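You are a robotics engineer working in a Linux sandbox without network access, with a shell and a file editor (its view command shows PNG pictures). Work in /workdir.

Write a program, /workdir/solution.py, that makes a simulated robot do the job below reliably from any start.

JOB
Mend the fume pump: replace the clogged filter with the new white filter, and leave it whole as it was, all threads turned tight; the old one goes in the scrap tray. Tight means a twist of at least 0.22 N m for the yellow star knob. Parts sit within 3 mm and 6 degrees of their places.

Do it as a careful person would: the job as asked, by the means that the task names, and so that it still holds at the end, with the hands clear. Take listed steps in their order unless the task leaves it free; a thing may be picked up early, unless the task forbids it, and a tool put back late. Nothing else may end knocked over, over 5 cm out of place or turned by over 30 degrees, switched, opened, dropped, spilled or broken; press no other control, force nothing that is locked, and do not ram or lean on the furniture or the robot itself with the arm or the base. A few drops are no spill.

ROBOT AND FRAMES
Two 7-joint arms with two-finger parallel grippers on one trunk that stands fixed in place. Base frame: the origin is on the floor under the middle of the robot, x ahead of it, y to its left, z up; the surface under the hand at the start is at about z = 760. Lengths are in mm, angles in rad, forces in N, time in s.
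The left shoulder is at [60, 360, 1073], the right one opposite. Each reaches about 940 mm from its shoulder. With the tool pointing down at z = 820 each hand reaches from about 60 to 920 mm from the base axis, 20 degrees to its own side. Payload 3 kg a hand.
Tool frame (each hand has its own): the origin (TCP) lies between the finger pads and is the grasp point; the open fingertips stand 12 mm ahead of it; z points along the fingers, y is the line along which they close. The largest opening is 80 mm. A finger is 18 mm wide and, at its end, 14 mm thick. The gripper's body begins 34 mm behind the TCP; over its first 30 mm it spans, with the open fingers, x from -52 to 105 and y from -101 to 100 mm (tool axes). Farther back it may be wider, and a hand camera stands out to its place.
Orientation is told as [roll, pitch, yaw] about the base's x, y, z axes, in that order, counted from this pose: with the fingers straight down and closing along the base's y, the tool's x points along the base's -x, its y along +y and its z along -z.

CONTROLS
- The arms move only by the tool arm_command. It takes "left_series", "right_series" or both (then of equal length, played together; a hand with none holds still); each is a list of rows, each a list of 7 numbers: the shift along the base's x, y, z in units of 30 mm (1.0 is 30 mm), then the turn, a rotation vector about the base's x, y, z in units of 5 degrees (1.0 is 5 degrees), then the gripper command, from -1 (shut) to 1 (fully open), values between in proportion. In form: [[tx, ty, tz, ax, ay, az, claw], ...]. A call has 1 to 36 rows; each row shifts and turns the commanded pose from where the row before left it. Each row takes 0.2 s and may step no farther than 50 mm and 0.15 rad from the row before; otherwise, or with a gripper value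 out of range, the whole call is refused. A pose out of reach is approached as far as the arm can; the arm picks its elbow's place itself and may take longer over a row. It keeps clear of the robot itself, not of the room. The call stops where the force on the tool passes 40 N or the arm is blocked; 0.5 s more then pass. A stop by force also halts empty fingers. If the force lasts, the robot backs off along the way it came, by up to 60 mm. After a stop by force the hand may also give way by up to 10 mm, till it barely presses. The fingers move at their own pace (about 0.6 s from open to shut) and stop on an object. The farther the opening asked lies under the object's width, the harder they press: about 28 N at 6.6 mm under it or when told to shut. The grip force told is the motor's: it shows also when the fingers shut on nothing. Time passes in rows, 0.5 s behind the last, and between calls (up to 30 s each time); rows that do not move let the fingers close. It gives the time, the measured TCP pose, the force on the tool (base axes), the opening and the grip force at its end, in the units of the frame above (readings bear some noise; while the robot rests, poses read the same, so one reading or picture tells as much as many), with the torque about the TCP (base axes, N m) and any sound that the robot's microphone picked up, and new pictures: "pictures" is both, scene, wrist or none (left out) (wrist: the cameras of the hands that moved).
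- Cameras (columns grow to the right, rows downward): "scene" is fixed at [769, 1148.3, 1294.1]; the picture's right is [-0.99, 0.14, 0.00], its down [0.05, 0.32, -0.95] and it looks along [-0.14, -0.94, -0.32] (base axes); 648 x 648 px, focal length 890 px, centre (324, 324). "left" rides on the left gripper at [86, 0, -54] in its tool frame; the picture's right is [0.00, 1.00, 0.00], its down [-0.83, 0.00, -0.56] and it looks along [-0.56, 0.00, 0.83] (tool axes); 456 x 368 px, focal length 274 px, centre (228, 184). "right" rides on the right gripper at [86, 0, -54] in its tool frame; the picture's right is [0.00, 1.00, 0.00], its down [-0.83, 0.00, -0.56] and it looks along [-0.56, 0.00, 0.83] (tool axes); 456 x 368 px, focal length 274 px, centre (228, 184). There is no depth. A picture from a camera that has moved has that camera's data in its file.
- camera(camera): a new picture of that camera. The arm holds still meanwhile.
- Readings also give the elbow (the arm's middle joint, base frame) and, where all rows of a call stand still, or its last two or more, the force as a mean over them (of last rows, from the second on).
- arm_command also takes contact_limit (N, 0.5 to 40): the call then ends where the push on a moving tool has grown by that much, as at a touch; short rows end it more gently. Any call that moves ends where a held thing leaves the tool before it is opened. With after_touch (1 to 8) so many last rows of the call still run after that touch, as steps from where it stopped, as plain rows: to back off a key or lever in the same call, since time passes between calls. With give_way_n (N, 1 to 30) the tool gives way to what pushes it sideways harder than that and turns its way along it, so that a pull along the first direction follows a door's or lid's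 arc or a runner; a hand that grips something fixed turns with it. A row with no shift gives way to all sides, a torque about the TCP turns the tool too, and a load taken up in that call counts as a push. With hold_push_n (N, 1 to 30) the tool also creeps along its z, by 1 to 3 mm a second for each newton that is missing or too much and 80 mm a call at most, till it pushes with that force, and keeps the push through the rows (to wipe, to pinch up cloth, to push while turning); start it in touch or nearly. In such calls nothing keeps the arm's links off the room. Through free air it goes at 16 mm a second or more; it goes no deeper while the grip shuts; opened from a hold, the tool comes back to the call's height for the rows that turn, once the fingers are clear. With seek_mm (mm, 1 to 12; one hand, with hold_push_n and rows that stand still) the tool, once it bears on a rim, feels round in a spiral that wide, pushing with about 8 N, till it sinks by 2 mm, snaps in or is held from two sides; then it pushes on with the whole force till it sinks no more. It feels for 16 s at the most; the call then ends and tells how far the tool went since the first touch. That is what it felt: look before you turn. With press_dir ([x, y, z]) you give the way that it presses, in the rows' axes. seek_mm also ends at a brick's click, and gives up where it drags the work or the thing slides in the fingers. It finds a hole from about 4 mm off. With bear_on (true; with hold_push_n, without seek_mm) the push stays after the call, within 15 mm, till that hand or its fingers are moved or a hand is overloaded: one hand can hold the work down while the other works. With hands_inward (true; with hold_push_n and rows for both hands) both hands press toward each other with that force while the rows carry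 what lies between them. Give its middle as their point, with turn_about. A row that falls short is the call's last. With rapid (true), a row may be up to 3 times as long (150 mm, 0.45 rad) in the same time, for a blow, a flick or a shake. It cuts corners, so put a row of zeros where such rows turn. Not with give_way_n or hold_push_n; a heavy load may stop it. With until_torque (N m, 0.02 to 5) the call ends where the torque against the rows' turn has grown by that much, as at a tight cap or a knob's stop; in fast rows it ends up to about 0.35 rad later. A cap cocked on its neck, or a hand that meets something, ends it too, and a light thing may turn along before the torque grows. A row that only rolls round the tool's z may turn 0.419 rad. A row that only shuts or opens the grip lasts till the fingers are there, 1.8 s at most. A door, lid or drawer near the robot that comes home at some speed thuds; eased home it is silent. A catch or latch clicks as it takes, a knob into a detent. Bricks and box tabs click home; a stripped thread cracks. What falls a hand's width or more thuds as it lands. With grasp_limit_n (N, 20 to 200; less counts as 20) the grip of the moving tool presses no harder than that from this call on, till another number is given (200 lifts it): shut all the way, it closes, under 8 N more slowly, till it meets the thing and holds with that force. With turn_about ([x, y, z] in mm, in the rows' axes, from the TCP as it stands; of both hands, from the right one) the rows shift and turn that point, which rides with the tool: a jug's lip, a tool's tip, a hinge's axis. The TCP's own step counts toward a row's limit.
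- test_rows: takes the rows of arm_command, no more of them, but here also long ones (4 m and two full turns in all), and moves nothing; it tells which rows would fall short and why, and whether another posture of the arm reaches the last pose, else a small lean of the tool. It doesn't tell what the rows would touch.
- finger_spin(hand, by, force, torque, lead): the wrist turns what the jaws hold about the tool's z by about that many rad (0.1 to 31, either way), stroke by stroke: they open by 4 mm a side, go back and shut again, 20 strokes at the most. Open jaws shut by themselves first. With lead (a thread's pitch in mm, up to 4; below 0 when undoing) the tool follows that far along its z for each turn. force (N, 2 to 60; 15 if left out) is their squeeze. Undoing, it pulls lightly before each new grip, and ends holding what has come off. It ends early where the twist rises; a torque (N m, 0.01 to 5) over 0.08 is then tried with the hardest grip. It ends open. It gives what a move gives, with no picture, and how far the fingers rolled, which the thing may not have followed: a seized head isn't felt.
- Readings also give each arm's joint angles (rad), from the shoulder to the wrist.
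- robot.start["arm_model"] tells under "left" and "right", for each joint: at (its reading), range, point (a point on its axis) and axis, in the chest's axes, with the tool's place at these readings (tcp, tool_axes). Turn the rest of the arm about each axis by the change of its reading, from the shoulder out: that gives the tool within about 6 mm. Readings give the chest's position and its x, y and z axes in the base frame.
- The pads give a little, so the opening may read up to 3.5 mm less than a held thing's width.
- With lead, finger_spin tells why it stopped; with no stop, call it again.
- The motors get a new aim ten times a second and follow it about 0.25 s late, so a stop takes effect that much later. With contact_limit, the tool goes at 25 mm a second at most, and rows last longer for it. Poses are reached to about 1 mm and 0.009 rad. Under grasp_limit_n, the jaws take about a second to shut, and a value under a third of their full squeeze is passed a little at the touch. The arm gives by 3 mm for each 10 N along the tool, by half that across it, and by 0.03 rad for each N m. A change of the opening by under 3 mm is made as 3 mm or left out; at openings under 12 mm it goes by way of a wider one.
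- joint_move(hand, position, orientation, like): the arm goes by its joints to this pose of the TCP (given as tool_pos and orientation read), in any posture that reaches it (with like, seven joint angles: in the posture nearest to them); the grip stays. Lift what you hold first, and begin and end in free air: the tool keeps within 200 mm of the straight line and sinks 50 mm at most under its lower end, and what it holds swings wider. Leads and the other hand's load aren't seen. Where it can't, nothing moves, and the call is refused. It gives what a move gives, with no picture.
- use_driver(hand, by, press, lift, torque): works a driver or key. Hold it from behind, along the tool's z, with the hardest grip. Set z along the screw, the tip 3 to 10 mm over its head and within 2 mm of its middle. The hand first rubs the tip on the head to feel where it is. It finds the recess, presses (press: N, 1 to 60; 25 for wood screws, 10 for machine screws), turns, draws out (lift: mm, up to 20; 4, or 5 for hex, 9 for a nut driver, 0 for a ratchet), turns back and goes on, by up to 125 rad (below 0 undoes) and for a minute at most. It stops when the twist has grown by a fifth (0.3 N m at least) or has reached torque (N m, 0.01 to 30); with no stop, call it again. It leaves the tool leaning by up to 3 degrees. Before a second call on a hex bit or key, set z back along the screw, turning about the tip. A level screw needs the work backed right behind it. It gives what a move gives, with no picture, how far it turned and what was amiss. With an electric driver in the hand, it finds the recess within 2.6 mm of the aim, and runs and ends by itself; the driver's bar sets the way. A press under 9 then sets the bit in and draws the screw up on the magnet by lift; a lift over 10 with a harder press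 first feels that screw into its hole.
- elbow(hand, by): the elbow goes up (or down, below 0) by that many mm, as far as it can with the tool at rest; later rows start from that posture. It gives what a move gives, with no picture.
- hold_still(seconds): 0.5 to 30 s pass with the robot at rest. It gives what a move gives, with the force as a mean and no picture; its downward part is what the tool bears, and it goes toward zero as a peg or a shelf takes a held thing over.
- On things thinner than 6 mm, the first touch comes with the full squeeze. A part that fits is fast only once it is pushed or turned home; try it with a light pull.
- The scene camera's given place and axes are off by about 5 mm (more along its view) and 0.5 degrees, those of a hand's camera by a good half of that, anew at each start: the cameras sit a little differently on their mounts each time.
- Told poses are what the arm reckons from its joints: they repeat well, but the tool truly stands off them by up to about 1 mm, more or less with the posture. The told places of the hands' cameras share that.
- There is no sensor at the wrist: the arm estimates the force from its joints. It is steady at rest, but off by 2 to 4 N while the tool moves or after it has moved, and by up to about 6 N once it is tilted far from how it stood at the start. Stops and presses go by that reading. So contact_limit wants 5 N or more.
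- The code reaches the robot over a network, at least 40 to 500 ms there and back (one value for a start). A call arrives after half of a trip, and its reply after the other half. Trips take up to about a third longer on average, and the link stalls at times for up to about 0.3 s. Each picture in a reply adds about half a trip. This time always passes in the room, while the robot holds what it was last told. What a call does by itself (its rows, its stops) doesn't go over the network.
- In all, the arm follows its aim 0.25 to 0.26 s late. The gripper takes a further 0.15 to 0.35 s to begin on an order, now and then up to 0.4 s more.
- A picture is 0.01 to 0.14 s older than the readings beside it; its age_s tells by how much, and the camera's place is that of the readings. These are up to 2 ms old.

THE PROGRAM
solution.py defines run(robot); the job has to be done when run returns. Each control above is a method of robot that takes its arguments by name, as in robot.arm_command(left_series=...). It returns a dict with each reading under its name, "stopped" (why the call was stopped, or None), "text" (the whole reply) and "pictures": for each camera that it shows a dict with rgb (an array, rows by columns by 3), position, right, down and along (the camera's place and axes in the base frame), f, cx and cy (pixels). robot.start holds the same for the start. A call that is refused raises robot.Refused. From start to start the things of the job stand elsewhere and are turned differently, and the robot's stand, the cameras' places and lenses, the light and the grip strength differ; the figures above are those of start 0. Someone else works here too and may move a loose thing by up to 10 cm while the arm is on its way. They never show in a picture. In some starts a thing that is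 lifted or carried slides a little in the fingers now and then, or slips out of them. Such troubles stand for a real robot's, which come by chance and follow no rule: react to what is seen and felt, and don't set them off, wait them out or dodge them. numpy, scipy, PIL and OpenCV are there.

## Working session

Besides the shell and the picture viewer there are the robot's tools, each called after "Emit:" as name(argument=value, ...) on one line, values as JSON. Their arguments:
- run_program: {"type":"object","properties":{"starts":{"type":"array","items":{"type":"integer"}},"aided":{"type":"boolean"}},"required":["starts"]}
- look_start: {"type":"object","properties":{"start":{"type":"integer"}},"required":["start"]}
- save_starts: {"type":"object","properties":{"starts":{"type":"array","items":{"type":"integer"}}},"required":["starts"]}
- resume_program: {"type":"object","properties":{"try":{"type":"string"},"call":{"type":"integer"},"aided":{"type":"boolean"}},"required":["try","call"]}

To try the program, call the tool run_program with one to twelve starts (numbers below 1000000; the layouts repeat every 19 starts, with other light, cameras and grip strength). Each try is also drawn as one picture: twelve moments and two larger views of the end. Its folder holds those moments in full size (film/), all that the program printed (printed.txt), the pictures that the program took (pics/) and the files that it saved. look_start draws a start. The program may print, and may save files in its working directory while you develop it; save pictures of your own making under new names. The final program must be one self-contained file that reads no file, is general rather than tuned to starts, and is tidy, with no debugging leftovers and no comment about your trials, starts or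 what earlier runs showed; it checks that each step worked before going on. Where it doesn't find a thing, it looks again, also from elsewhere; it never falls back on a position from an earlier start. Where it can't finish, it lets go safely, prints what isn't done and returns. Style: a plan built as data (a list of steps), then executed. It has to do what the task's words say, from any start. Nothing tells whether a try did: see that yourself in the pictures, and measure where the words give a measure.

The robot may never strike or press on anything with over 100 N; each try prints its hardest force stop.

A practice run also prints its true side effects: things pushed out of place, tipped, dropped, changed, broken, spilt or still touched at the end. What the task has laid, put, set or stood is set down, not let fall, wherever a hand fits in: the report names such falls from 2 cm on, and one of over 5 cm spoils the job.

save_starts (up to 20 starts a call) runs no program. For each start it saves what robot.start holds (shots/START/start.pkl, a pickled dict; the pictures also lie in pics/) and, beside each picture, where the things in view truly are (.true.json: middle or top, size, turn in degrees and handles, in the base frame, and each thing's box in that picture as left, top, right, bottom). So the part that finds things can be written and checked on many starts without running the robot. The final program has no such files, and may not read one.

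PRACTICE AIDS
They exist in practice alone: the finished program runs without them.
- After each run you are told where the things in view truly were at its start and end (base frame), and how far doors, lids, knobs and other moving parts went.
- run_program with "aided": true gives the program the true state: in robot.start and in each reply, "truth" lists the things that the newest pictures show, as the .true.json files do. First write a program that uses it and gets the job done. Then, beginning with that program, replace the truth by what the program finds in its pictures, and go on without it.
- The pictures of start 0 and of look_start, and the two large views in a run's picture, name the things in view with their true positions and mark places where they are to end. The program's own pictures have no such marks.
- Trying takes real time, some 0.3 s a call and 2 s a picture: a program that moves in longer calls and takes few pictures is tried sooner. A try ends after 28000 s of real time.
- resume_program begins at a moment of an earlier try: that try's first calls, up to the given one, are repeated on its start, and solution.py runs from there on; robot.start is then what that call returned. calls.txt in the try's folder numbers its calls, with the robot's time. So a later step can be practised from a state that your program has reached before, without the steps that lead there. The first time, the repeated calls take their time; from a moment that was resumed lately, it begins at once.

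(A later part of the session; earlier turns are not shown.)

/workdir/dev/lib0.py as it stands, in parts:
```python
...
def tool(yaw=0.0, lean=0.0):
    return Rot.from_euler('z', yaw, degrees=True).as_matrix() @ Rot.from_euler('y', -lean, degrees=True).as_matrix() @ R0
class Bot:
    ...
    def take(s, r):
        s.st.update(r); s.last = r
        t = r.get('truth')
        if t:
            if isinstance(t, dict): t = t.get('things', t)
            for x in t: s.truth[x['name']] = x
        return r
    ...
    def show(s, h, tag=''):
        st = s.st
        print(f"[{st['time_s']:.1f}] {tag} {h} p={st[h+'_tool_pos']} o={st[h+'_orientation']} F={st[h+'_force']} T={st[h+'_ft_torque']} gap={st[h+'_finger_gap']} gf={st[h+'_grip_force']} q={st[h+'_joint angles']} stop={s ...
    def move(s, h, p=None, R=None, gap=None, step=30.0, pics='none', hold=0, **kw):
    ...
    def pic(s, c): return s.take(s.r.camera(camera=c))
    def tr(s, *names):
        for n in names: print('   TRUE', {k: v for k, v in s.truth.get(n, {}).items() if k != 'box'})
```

Emit:
run_program(starts=[3], aided=true)

```text
start 3: the program ran to its end; ended at 225 s after 25 calls; force stops 0; side effects: none; picture: runs/002_start3/film.png
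truly, at the start (base frame, mm): white filter middle [489.0, -95.0, 782.0], turned 102.0 degrees; clamp disc middle [585.0, 20.0, 877.0], turned -90.0 degrees; clear cover middle [585.0, 20.0, 861.0], turned -90.0 degrees; yellow star knob middle [585.0, 20.0, 912.0], turned -90.0 degrees; clogged filter middle [585.0, 20.0, 848.0], turned -90.0 degrees; scrap tray top [615.0, 265.0, 762.0], turned -90.0 degrees; fume pump middle [585.0, 57.0, 836.0], turned -90.0 degrees; hex key middle [715.0, -140.0, 762.0], turned -85.0 degrees; scrap tray middle [615.0, 265.0, 770.0], turned -90.0 degrees; marker pen middle [715.0, -300.0, 769.0], turned -94.0 degrees; cooling tray middle [800.0, -80.0, 768.0], turned -90.0 degrees; pasted lamp board middle [780.0, -280.0, 762.0], turned -98.0 degrees; cross screwdriver middle [725.0, 260.0, 772.0], turned -87.0 degrees; reflow plate dial middle [867.0, -278.0, 785.0], turned to 0.0 degrees (shut 0.0, open 120.0); bolt middle [778.0, 38.0, 768.0], turned 28.0 degrees; nut middle [747.0, 131.0, 765.0], turned -90.0 degrees
truly, at the end (base frame, mm): white filter middle [489.0, -95.0, 782.0], turned 102.0 degrees; clamp disc middle [585.0, 20.0, 877.0], turned -90.0 degrees; clear cover middle [585.0, 20.0, 861.0], turned -90.0 degrees; yellow star knob middle [585.0, 20.0, 916.0], turned -153.0 degrees; clogged filter middle [585.0, 20.0, 848.0], turned -90.0 degrees; scrap tray top [615.0, 265.0, 762.0], turned -90.0 degrees; fume pump middle [585.0, 57.0, 836.0], turned -90.0 degrees; nut middle [743.0, 103.0, 765.0], turned -50.0 degrees; nut middle [758.0, 72.0, 765.0], turned -30.0 degrees; bolt middle [778.0, 38.0, 768.0], turned 28.0 degrees; nut middle [752.0, 116.0, 765.0], turned -70.0 degrees; fixings tray middle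 [780.0, 80.0, 769.0], turned -90.0 degrees; hex key middle [715.0, -140.0, 762.0], turned -85.0 degrees; bolt middle [794.0, 95.0, 768.0], turned 13.0 degrees; bolt middle [807.0, 62.0, 768.0], turned -62.0 degrees; bolt middle [801.0, 122.0, 768.0], turned -16.0 degrees
truly, parts that move: reflow plate dial turns from 0 (shut) to 120 (open) degrees: 0 at the start, 0 to 0 on the way, 0 at the end
 -1.8]
left_mean force: [0.42, -1.63, -1.81]
left_ft_torque: [0.15, -0.01, -0.04]
left_finger_gap: 80.0
left_grip_force: 0.0
left_joint angles: [0.204, -0.339, 0.143, 2.349, 0.052, 1.131, 0.318]
left_elbow: [30.0, 354.1, 1398.0]
right_tool_pos: [585.0, 20.0, 927.9]
right_orientation: [0.028, -0.033, -2.0]
right_force: [-0.7, -0.2, -0.3]
right_mean force: [-0.64, -0.24, -0.31]
right_ft_torque: [0.04, -0.11, 0.06]
right_finger_gap: 54.5
right_grip_force: 0.1
right_joint angles: [-0.091, 0.653, 0.848, 1.77, -0.616, 1.016, -3.278]
right_elbow: [299.9, -319.9, 1291.1]
chest position: [0.2, -0.0, 1072.9]
chest axes: [[1.0, 0.0, 0.0], [0.0, 1.0, 0.0], [0.0, 0.0, 1.0]]
fingers rolled: -3.002
strokes: 2
[193.1] spin right p=[585.0, 20.0, 927.9] o=[0.028, -0.033, -2.0] F=[-0.7, -0.2, -0.3] T=[0.04, -0.11, 0.06] gap=54.5 gf=0.1 q=[-0.091, 0.653, 0.848, 1.77, -0.616, 1.016, -3.278] stop=None
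   TRUE {'name': 'yellow star knob', 'centre': [585.0, 20.0, 915.0], 'size': [36.0, 32.0, 22.0], 'yaw': 35.0, 'tilt': 0, 'foot_top_z': [904.0, 926.0]}
   TRUE {'name': 'fume pump', 'centre': [585.0, 57.0, 836.0], 'size': [184.0, 104.0, 151.0], 'yaw': -90.0, 'tilt': 0, 'foot_top_z': [760.0, 911.0]}
time_s: 223.8
left_tool_pos: [475.2, 203.3, 1100.9]
left_orientation: [0.0, 0.004, 0.0]
left_force: [0.6, -0.5, -1.4]
left_mean force: [0.62, -0.49, -1.33]
left_ft_torque: [0.0, 0.01, -0.03]
left_finger_gap: 80.0
left_grip_force: 0.0
left_joint angles: [0.204, -0.339, 0.143, 2.349, 0.052, 1.131, 0.318]
left_elbow: [30.0, 354.1, 1398.0]
right_tool_pos: [584.9, 20.0, 928.9]
right_orientation: [0.045, -0.028, -2.133]
right_force: [-0.7, 0.7, -0.7]
right_mean force: [-0.69, 0.61, -0.47]
right_ft_torque: [-0.09, -0.05, -0.04]
right_finger_gap: 54.5
right_grip_force: 0.0
right_joint angles: [-0.063, 0.63, 0.813, 1.775, -0.597, 1.002, -3.152]
right_elbow: [295.1, -315.1, 1295.1]
chest position: [0.2, -0.0, 1072.9]
chest axes: [[1.0, 0.0, 0.0], [0.0, 1.0, 0.0], [0.0, 0.0, 1.0]]
fingers rolled: -3.002
strokes: 3
[223.8] spin right p=[584.9, 20.0, 928.9] o=[0.045, -0.028, -2.133] F=[-0.7, 0.7, -0.7] T=[-0.09, -0.05, -0.04] gap=54.5 gf=0.0 q=[-0.063, 0.63, 0.813, 1.775, -0.597, 1.002, -3.152] stop=None
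   TRUE {'name': 'yellow star knob', 'centre': [585.0, 20.0, 916.0], 'size': [36.0, 32.0, 22.0], 'yaw': -153.0, 'tilt': 0, 'foot_top_z': [905.0, 927.0]}
   TRUE {'name': 'fume pump', 'centre': [585.0, 57.0, 836.0], 'size': [184.0, 104.0, 151.0], 'yaw': -90.0, 'tilt': 0, 'foot_top_z': [760.0, 911.0]}
```

```bash
cd /workdir; ls runs/002_start3 runs/002_start3/pics runs/002_start3/film; cat runs/002_start3/calls.txt | cut -c1-200; grep -E "^\[|TRUE|rolled|strokes|why|stop" runs/002_start3/printed.txt | grep -v "fume pump'" | cut -c1-260
```

```text
runs/002_start3:
calls.txt
film
film.png
pics
printed.txt
solution.py

runs/002_start3/film:
00_0s.png
01_9s.png
02_28s.png
03_28s.png
04_49s.png
05_79s.png
06_110s.png
07_142s.png
08_173s.png
09_193s.png
10_224s.png
11_225s.png

runs/002_start3/pics:
000_left.json
000_left.png
000_right.json
000_right.png
000_scene.json
000_scene.png
001_right.json
001_right.png
002_right.json
002_right.png
003_right.json
003_right.png
005_right.json
005_right.png
006_right.json
006_right.png
006_scene.json
006_scene.png
009_right.json
009_right.png
009_scene.json
009_scene.png
013_scene.json
013_scene.png
016_scene.json
016_scene.png
019_scene.json
019_scene.png
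022_scene.json
022_scene.png
025_scene.json
025_scene.png
028_scene.json
028_scene.png
031_scene.json
031_scene.png
034_scene.json
034_scene.png
1 2.2 s arm_command
2 3.9 s arm_command
3 5.2 s arm_command
4 6.9 s arm_command
5 9.1 s arm_command
6 11.4 s arm_command
7 13.5 s arm_command
8 15.1 s arm_command
9 17.1 s arm_command
10 27.9 s finger_spin
11 28.2 s camera
12 48.2 s finger_spin
13 48.5 s camera
14 78.1 s finger_spin
15 78.5 s camera
16 109.8 s finger_spin
17 110.1 s camera
18 141.5 s finger_spin
19 141.8 s camera
20 172.4 s finger_spin
21 172.8 s camera
22 193.1 s finger_spin
23 193.5 s camera
24 223.8 s finger_spin
25 224.3 s camera
[2.2] above right p=[584.7, 20.1, 1061.6] o=[0.0, 0.004, 0.526] F=[-0.5, 0.4, 0.1] T=[-0.04, -0.13, 0.11] gap=80.0 gf=0.0 q=[0.421, 0.323, 0.237, 1.67, -0.08, 1.164, 0.154] stop=None
[3.9] above right p=[585.3, 20.2, 992.5] o=[0.002, -0.007, 0.522] F=[0.8, 0.5, 0.0] T=[-0.12, 0.09, 0.0] gap=80.0 gf=0.1 q=[0.422, 0.38, 0.229, 1.77, -0.099, 0.997, 0.168] stop=None
[5.2] above right p=[585.1, 19.3, 951.2] o=[-0.005, 0.0, 0.522] F=[0.4, 1.2, 0.9] T=[-0.07, 0.15, 0.04] gap=80.0 gf=0.0 q=[0.429, 0.433, 0.22, 1.801, -0.122, 0.92, 0.182] stop=None
dict_keys(['stopped', 'text', 'time_s', 'left_tool_pos', 'left_orientation', 'left_force', 'left_ft_torque', 'left_finger_gap', 'left_grip_force', 'left_joint angles', 'left_elbow', 'right_tool_pos', 'right_orientation', 'right_force', 'right_ft_torque', 'righ
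[6.9] side right p=[532.7, -10.2, 941.9] o=[0.007, -0.351, 0.525] F=[-1.3, 1.0, -0.7] T=[-0.09, -0.08, -0.1] gap=80.0 gf=0.0 q=[0.433, 0.195, 0.192, 2.314, -0.213, 0.291, 0.279] stop=None
[9.1] side right p=[532.7, -8.9, 912.8] o=[-0.002, -0.782, 0.522] F=[-0.8, -0.4, 0.9] T=[-0.02, 0.02, -0.01] gap=80.0 gf=0.0 q=[1.51, 0.59, -1.016, 2.423, -0.623, -0.534, 0.951] stop=None
[11.4] side right p=[533.5, -10.9, 951.4] o=[0.002, -0.344, 0.524] F=[-0.2, 0.8, 0.2] T=[-0.08, 0.06, -0.13] gap=80.0 gf=0.1 q=[0.272, 0.185, 0.349, 2.302, -0.272, 0.332, 0.321] stop=None
[13.5] above right p=[585.0, 20.0, 962.5] o=[-0.005, -0.005, 0.004] F=[0.0, 1.0, 0.3] T=[-0.17, -0.06, 0.06] gap=80.0 gf=0.1 q=[0.368, 0.426, 0.291, 1.791, -0.155, 0.946, 0.721] stop=None
[15.1] at right p=[584.8, 20.3, 924.2] o=[-0.002, 0.005, -0.007] F=[0.4, 0.1, -0.9] T=[0.03, 0.01, 0.06] gap=80.0 gf=0.1 q=[0.375, 0.483, 0.279, 1.81, -0.166, 0.878, 0.737] stop=None
[17.1] shut right p=[584.9, 19.8, 924.4] o=[-0.003, 0.005, -0.007] F=[0.4, -1.9, -0.6] T=[0.07, -0.01, 0.03] gap=35.1 gf=32.5 q=[0.375, 0.482, 0.279, 1.81, -0.166, 0.878, 0.738] stop=None
fingers rolled: -3.002
strokes: 2
[27.9] spin right p=[585.0, 19.6, 925.0] o=[-0.004, 0.002, 2.997] F=[-0.5, 0.5, 0.2] T=[-0.14, -0.03, 0.11] gap=54.3 gf=0.0 q=[-0.045, 0.609, 0.766, 1.798, -0.511, 0.941, -2.058] stop=None
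   TRUE {'name': 'yellow star knob', 'centre': [585.0, 20.0, 912.0], 'size': [36.0, 32.0, 22.0], 'yaw': 82.0, 'tilt': 0, 'foot_top_z': [901.0, 923.0]}
fingers rolled: -3.002
strokes: 2
[48.2] spin right p=[585.3, 20.2, 925.7] o=[-0.005, -0.003, -2.379] F=[0.3, -0.6, 0.4] T=[0.2, -0.01, 0.05] gap=54.5 gf=0.1 q=[-0.14, 0.675, 0.89, 1.78, -0.614, 0.993, -2.908] stop=None
   TRUE {'name': 'yellow star knob', 'centre': [585.0, 20.0, 913.0], 'size': [36.0, 32.0, 22.0], 'yaw': -106.0, 'tilt': 0, 'foot_top_z': [902.0, 924.0]}
fingers rolled: -3.002
strokes: 3
[78.1] spin right p=[584.5, 19.3, 926.5] o=[0.009, -0.01, -2.511] F=[0.1, -0.6, 0.2] T=[0.16, 0.06, 0.08] gap=54.5 gf=0.1 q=[-0.098, 0.646, 0.84, 1.782, -0.576, 0.99, -2.794] stop=None
   TRUE {'name': 'yellow star knob', 'centre': [585.0, 20.0, 913.0], 'size': [36.0, 32.0, 22.0], 'yaw': 66.0, 'tilt': 0, 'foot_top_z': [902.0, 924.0]}
fingers rolled: -3.002
strokes: 3
[109.8] spin right p=[584.6, 19.4, 926.8] o=[0.01, -0.012, -2.646] F=[-0.2, 0.6, 0.3] T=[-0.13, -0.03, -0.09] gap=54.5 gf=0.0 q=[-0.061, 0.625, 0.796, 1.78, -0.539, 0.981, -2.681] stop=None
   TRUE {'name': 'yellow star knob', 'centre': [585.0, 20.0, 914.0], 'size': [36.0, 32.0, 22.0], 'yaw': -122.0, 'tilt': 0, 'foot_top_z': [903.0, 925.0]}
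fingers rolled: -3.002
strokes: 3
[141.5] spin right p=[585.4, 20.2, 927.3] o=[0.012, -0.01, -2.78] F=[-0.2, -0.7, 0.7] T=[0.12, -0.12, 0.11] gap=54.5 gf=0.3 q=[-0.028, 0.607, 0.756, 1.778, -0.506, 0.972, -2.564] stop=None
   TRUE {'name': 'yellow star knob', 'centre': [585.0, 20.0, 914.0], 'size': [36.0, 32.0, 22.0], 'yaw': 50.0, 'tilt': 0, 'foot_top_z': [903.0, 925.0]}
fingers rolled: -3.002
strokes: 3
[172.4] spin right p=[585.1, 20.2, 927.7] o=[0.031, -0.011, -2.914] F=[0.3, 0.4, 0.0] T=[-0.01, -0.02, 0.15] gap=54.5 gf=0.2 q=[0.01, 0.593, 0.714, 1.773, -0.487, 0.979, -2.438] stop=None
   TRUE {'name': 'yellow star knob', 'centre': [585.0, 20.0, 915.0], 'size': [36.0, 32.0, 22.0], 'yaw': -138.0, 'tilt': 0, 'foot_top_z': [904.0, 926.0]}
fingers rolled: -3.002
strokes: 2
[193.1] spin right p=[585.0, 20.0, 927.9] o=[0.028, -0.033, -2.0] F=[-0.7, -0.2, -0.3] T=[0.04, -0.11, 0.06] gap=54.5 gf=0.1 q=[-0.091, 0.653, 0.848, 1.77, -0.616, 1.016, -3.278] stop=None
   TRUE {'name': 'yellow star knob', 'centre': [585.0, 20.0, 915.0], 'size': [36.0, 32.0, 22.0], 'yaw': 35.0, 'tilt': 0, 'foot_top_z': [904.0, 926.0]}
fingers rolled: -3.002
strokes: 3
[223.8] spin right p=[584.9, 20.0, 928.9] o=[0.045, -0.028, -2.133] F=[-0.7, 0.7, -0.7] T=[-0.09, -0.05, -0.04] gap=54.5 gf=0.0 q=[-0.063, 0.63, 0.813, 1.775, -0.597, 1.002, -3.152] stop=None
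   TRUE {'name': 'yellow star knob', 'centre': [585.0, 20.0, 916.0], 'size': [36.0, 32.0, 22.0], 'yaw': -153.0, 'tilt': 0, 'foot_top_z': [905.0, 927.0]}
```

View /workdir/runs/002_start3/film.png

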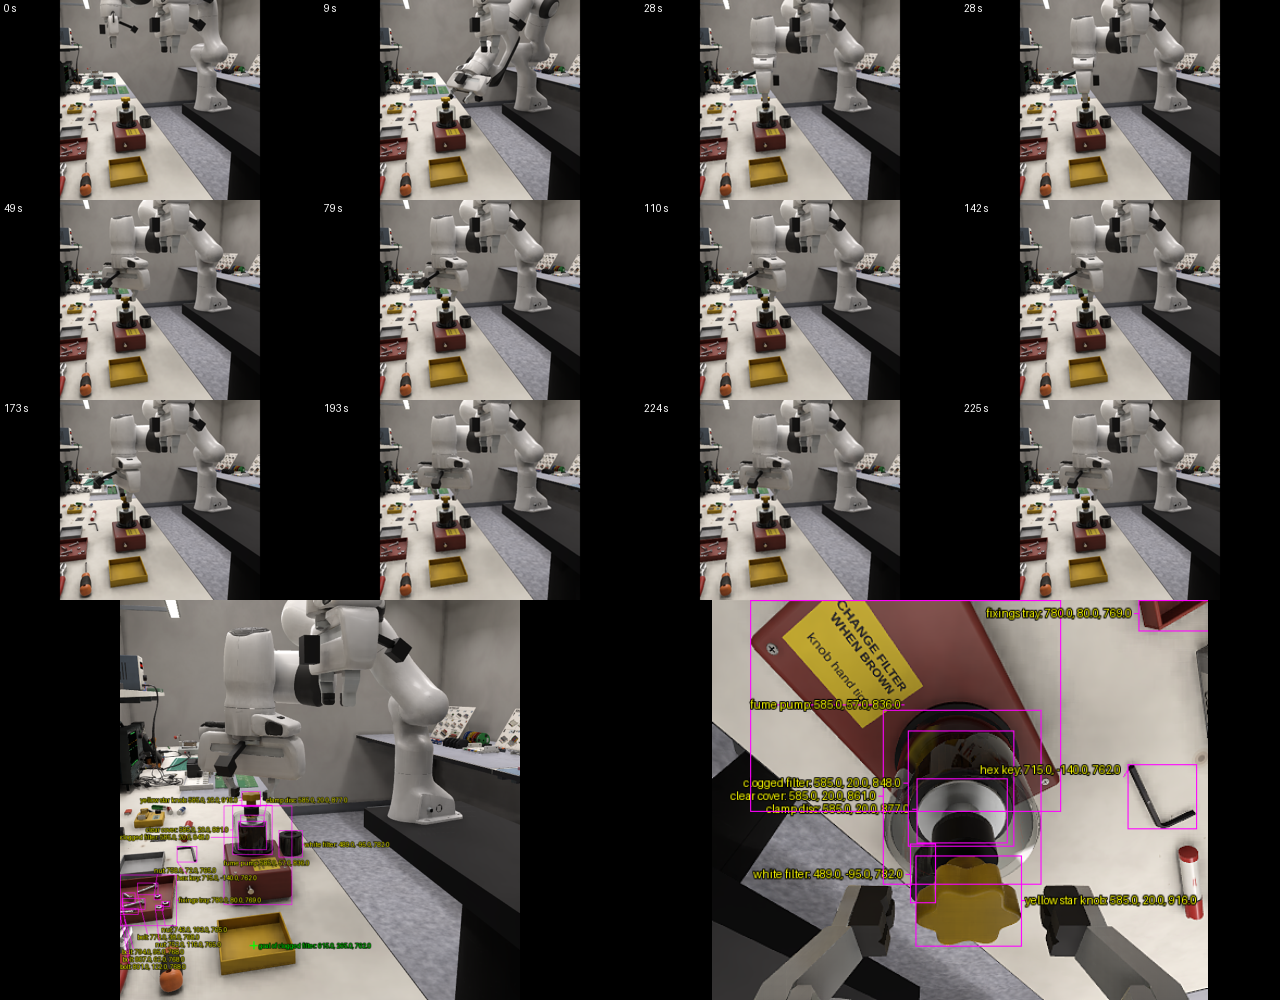

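```bash
cd /workdir; cat > dev/mont.py <<'EOF'
import sys
from PIL import Image, ImageDraw
def mont(files, out, cols=3, scale=1.0):
    ims=[Image.open(f).convert('RGB') for f in files]
    ims=[im.resize((int(im.width*scale),int(im.height*scale)),Image.LANCZOS) for im in ims]
    w=max(i.width for i in ims); h=max(i.height for i in ims)
    W=Image.new('RGB',(w*cols,h*((len(ims)+cols-1)//cols)))
    for j,im in enumerate(ims):
        ImageDraw.Draw(im).text((3,3),files[j].split('/')[-1],fill=(0,255,0))
        W.paste(im,((j%cols)*w,(j//cols)*h))
    W.save(out)
if __name__=='__main__':
    mont(sys.argv[4:], sys.argv[1], int(sys.argv[2]), float(sys.argv[3]))
EOF
python3 dev/mont.py tmp/z.png 3 1.3 runs/002_start3/pics/00[1-9]_right.png
```

```text
(no output)
```

View /workdir/tmp/z.png

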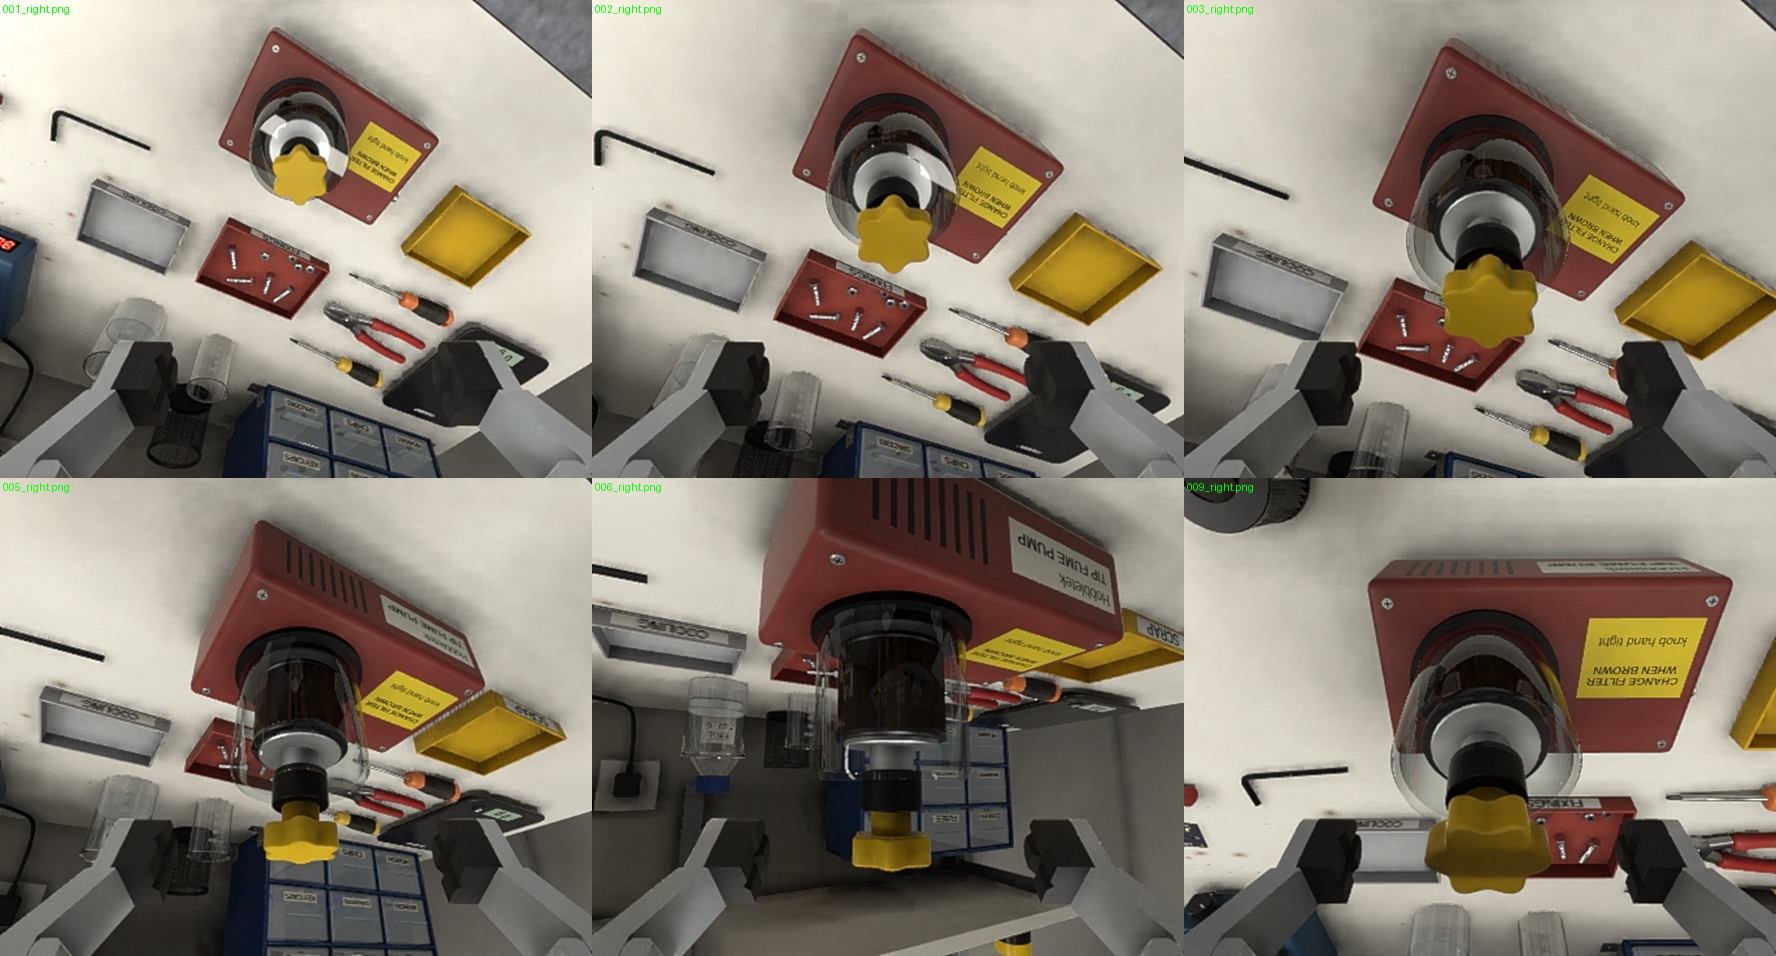

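View /workdir/runs/002_start3/pics/006_scene.png

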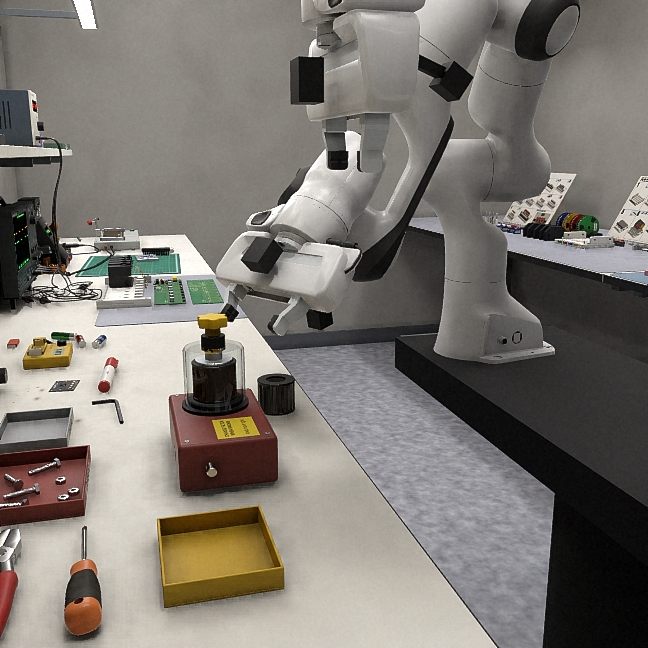

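```bash
cd /workdir; cat > dev/e2.py <<'EOF'
def run(robot):
    b = Bot(robot)
    h = 'right'
    b.grip[h] = 54.5/40-1
    k = np.array([585., 20, 0])
    b.move(h, k + [0, 0, 925], tool(-60)); b.show(h, 'at')
    for i in range(4):
        r = b.take(robot.finger_spin(hand=h, by=-25.0, force=15, lead=-1.0))
        print(r['text'].split('chest axes')[1]); b.show(h, 'spin')
        b.pic('scene'); b.tr('yellow star knob')
        if r[h + '_grip_force'] > 3: break
    b.pic(h)
EOF
cat dev/lib0.py dev/e2.py > solution.py
```

```text
(no output)
```

Emit:
resume_program(try="002_start3", call=25, aided=true)

```text
start 3: the program ran to its end; ended at 311 s after 6 calls; force stops 0; side effects: pump knob is still touched; picture: runs/003_start3/film.png
truly, at the start (base frame, mm): white filter middle [489.0, -95.0, 782.0], turned 102.0 degrees; clamp disc middle [585.0, 20.0, 877.0], turned -90.0 degrees; clear cover middle [585.0, 20.0, 861.0], turned -90.0 degrees; yellow star knob middle [585.0, 20.0, 912.0], turned -90.0 degrees; clogged filter middle [585.0, 20.0, 848.0], turned -90.0 degrees; scrap tray top [615.0, 265.0, 762.0], turned -90.0 degrees; fume pump middle [585.0, 57.0, 836.0], turned -90.0 degrees; hex key middle [715.0, -140.0, 762.0], turned -85.0 degrees; scrap tray middle [615.0, 265.0, 770.0], turned -90.0 degrees; marker pen middle [715.0, -300.0, 769.0], turned -94.0 degrees; cooling tray middle [800.0, -80.0, 768.0], turned -90.0 degrees; pasted lamp board middle [780.0, -280.0, 762.0], turned -98.0 degrees; cross screwdriver middle [725.0, 260.0, 772.0], turned -87.0 degrees; reflow plate dial middle [867.0, -278.0, 785.0], turned to 0.0 degrees (shut 0.0, open 120.0); bolt middle [778.0, 38.0, 768.0], turned 28.0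 degrees; nut middle [747.0, 131.0, 765.0], turned -90.0 degrees
truly, at the end (base frame, mm): white filter middle [489.0, -95.0, 782.0], turned 102.0 degrees; clamp disc middle [585.0, 20.0, 877.0], turned -90.0 degrees; clear cover middle [585.0, 20.0, 861.0], turned -90.0 degrees; yellow star knob middle [585.0, 20.0, 923.0], turned 2.0 degrees; clogged filter middle [585.0, 20.0, 848.0], turned -90.0 degrees; scrap tray top [615.0, 265.0, 762.0], turned -90.0 degrees; fume pump middle [585.0, 57.0, 836.0], turned -90.0 degrees; nut middle [743.0, 103.0, 765.0], turned -50.0 degrees; nut middle [758.0, 72.0, 765.0], turned -30.0 degrees; bolt middle [778.0, 38.0, 768.0], turned 28.0 degrees; nut middle [752.0, 116.0, 765.0], turned -70.0 degrees; fixings tray middle [780.0, 80.0, 769.0], turned -90.0 degrees; hex key middle [715.0, -140.0, 762.0], turned -85.0 degrees; bolt middle [794.0, 95.0, 768.0], turned 13.0 degrees; bolt middle [807.0, 62.0, 768.0], turned -62.0 degrees; bolt middle [801.0, 122.0, 768.0], turned -16.0 degrees
truly, parts that move: reflow plate dial turns from 0 (shut) to 120 (open) degrees: 0 at the start, 0 to 0 on the way, 0 at the end
[227.7] at right p=[584.3, 21.0, 926.0] o=[0.01, -0.016, -1.339] F=[-0.7, 0.5, -0.3] T=[0.03, -0.05, 0.0] gap=54.5 gf=0.1 q=[-0.415, 1.415, 1.588, 1.719, -1.431, 1.574, -3.641] stop=None
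: [[1.0, 0.0, 0.0], [0.0, 1.0, 0.0], [0.0, 0.0, 1.0]]
fingers rolled: -12.217
strokes: 5
[291.3] spin right p=[584.8, 19.2, 928.7] o=[0.014, -0.004, -1.684] F=[-0.4, 0.7, 0.2] T=[-0.06, 0.03, 0.1] gap=52.8 gf=0.0 q=[-0.312, 0.869, 1.159, 1.766, -0.901, 1.131, -3.452] stop=None
   TRUE {'name': 'yellow star knob', 'centre': [585.0, 20.0, 918.0], 'size': [36.0, 32.0, 22.0], 'yaw': -169.0, 'tilt': 0, 'foot_top_z': [907.0, 929.0]}
: [[1.0, 0.0, 0.0], [0.0, 1.0, 0.0], [0.0, 0.0, 1.0]]
fingers rolled: -2.967
strokes: 2
stopped: it has come off its thread and is still held
[310.1] spin right p=[584.4, 19.9, 934.0] o=[0.017, 0.0, -1.862] F=[-0.6, 0.6, -0.8] T=[0.01, -0.18, 0.1] gap=33.6 gf=18.1 q=[-0.269, 0.789, 1.084, 1.772, -0.806, 1.084, -3.318] stop=it has come off its thread and is still held
   TRUE {'name': 'yellow star knob', 'centre': [585.0, 20.0, 923.0], 'size': [36.0, 32.0, 22.0], 'yaw': 2.0, 'tilt': 1, 'foot_top_z': [912.0, 935.0]}
```

```bash
ls /workdir/runs
```

```text
002_start3
003_start3
```

```bash
cd /workdir; cat runs/003_start3/calls.txt | tail -8; ls runs/003_start3/pics; python3 -c "
from PIL import Image
W=Image.new('RGB',(1800,1100))
a=Image.open('runs/002_start3/pics/003_right.png').crop((60,240,180,350)).resize((600,550),Image.LANCZOS); W.paste(a,(0,0))
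import glob
f=sorted(glob.glob('runs/003_start3/pics/*_right.png'))[-1]
a=Image.open(f).crop((108,200,348,368)).resize((785,550),Image.LANCZOS); W.paste(a,(600,0))
a=Image.open('runs/002_start3/pics/006_scene.png').crop((270,30,450,195)).resize((600,550),Image.LANCZOS); W.paste(a,(0,550))
a=Image.open('shots/2/pics/000_scene.png').crop((420,90,600,255)).resize((600,550),Image.LANCZOS); W.paste(a,(600,550))
f=sorted(glob.glob('runs/003_start3/pics/*_scene.png'))[-1]
a=Image.open(f).crop((130,230,310,395)).resize((600,550),Image.LANCZOS); W.paste(a,(1200,550))
W.save('tmp/z.png')
"
```

```text
24 223.8 s finger_spin
25 224.3 s camera
26 227.7 s arm_command
27 291.3 s finger_spin
28 291.7 s camera
29 310.1 s finger_spin
30 310.5 s camera
31 311.0 s camera
037_scene.json
037_scene.png
041_scene.json
041_scene.png
044_scene.json
044_scene.png
045_right.json
045_right.png
```

View /workdir/tmp/z.png

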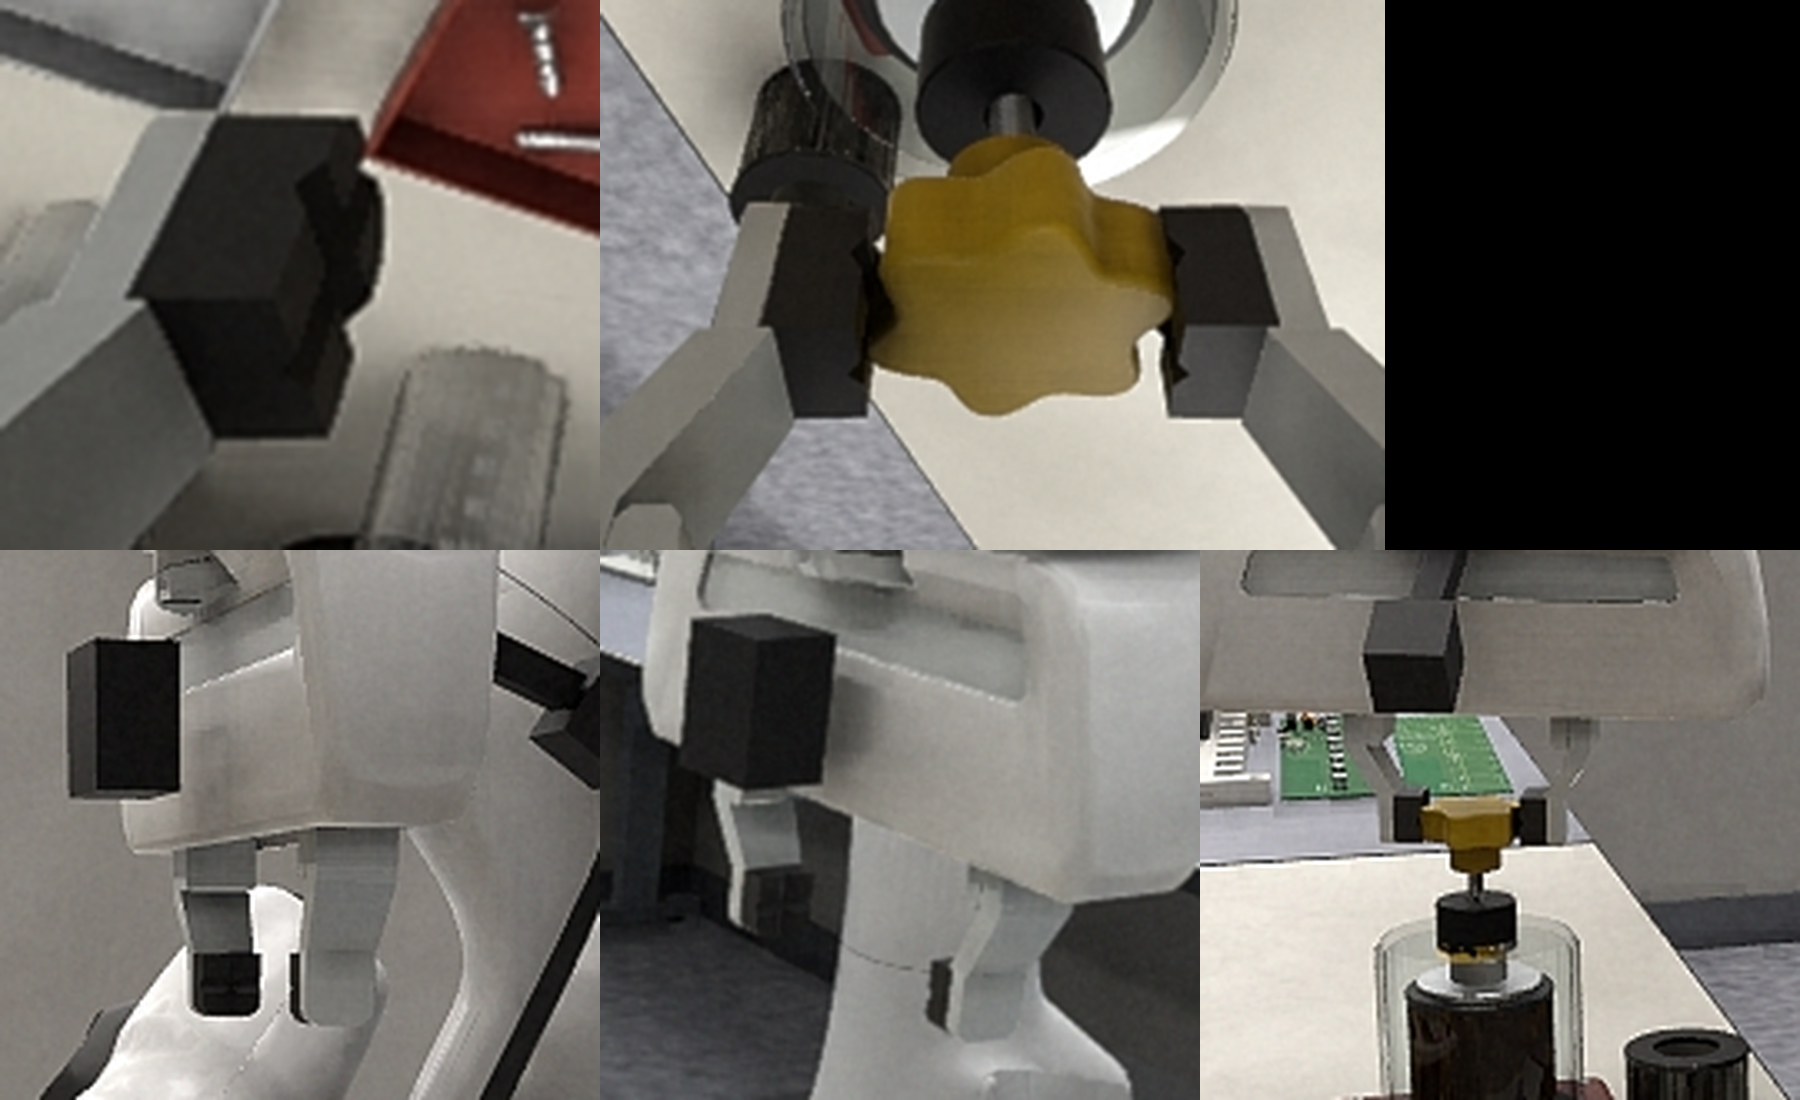

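```bash
cd /workdir; cat > dev/util.py <<'EOF'
import numpy as np, json, cv2, pickle, glob
from PIL import Image
def load(path):
    p = json.load(open(path.replace('.png', '.json')))
    for k in ('position', 'right', 'down', 'along'): p[k] = np.array(p[k], float)
    p['rgb'] = np.array(Image.open(path).convert('RGB'))
    return p
def proj(p, X):
    d = np.asarray(X, float) - p['position']
    z = d @ p['along']
    return np.stack([p['cx'] + p['f'] * (d @ p['right']) / z, p['cy'] + p['f'] * (d @ p['down']) / z], -1)
def ortho(p, z, x0, x1, y0, y1, s=1.0):
    xs = np.arange(x1, x0, -s); ys = np.arange(y1, y0, -s)
    X, Y = np.meshgrid(xs, ys, indexing='ij')
    uv = proj(p, np.stack([X, Y, np.full_like(X, z)], -1)).astype(np.float32) - 0.5
    return cv2.remap(p['rgb'], uv[..., 0], uv[..., 1], cv2.INTER_LINEAR)
def truth(i):
    T = {}
    for c in ['scene', 'left', 'right']:
        for t in json.load(open(f'/workdir/shots/{i}/pics/000_{c}.true.json'))['things']: T[t['name']] = t
    return T
EOF
python3 -c "
import sys; sys.path.insert(0,'dev')
from util import *
rows=[]
for i in [3,7,12]:
    T=truth(i); k=T['yellow star knob']['centre']
    rows.append(np.hstack([ortho(load(f'shots/{i}/pics/000_{c}.png'),760,k[0]-200,k[0]+300,k[1]-600,k[1]+600,1.3) for c in ('left','right')]))
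Image.fromarray(np.vstack(rows)).save('tmp/z.png')
for i in range(19):
    T=truth(i); k=np.array(T['yellow star knob']['centre'])
    print(i,k[:2],(np.array(T['white filter']['centre'])-k)[:2], [(n,(np.array(t.get('centre',t.get('top')))-k)[:2].tolist()) for n,t in T.items() if n in ('sticky notes','insulating tape')])
"
```

```text
0 [735.  20.] [ -54. -176.] []
1 [635.  20.] [ -71. -126.] []
2 [735. -30.] [  48. -155.] []
3 [585.  20.] [ -96. -115.] []
4 [735.  20.] [ -78. -151.] []
5 [735.  20.] [  82. -183.] []
6 [735.  20.] [  -6. -125.] []
7 [635.  20.] [  23. -271.] [('sticky notes', [355.0, 320.0])]
8 [685.  20.] [  48. -210.] []
9 [785.  20.] [  -1. -122.] []
10 [785. -80.] [ -93. -177.] []
11 [635. -80.] [   6. -136.] [('sticky notes', [355.0, 320.0]), ('insulating tape', [355.0, 459.0])]
12 [735. -80.] [  39. -150.] [('sticky notes', [355.0, 320.0])]
13 [735.  20.] [  63. -183.] []
14 [685. -30.] [ -53. -112.] []
15 [735. -80.] [ -41. -130.] []
16 [635. -30.] [  23. -165.] [('sticky notes', [355.0, 320.0]), ('insulating tape', [355.0, 459.0])]
17 [685.  20.] [  47. -131.] []
18 [735.  20.] [ -78. -237.] []
```

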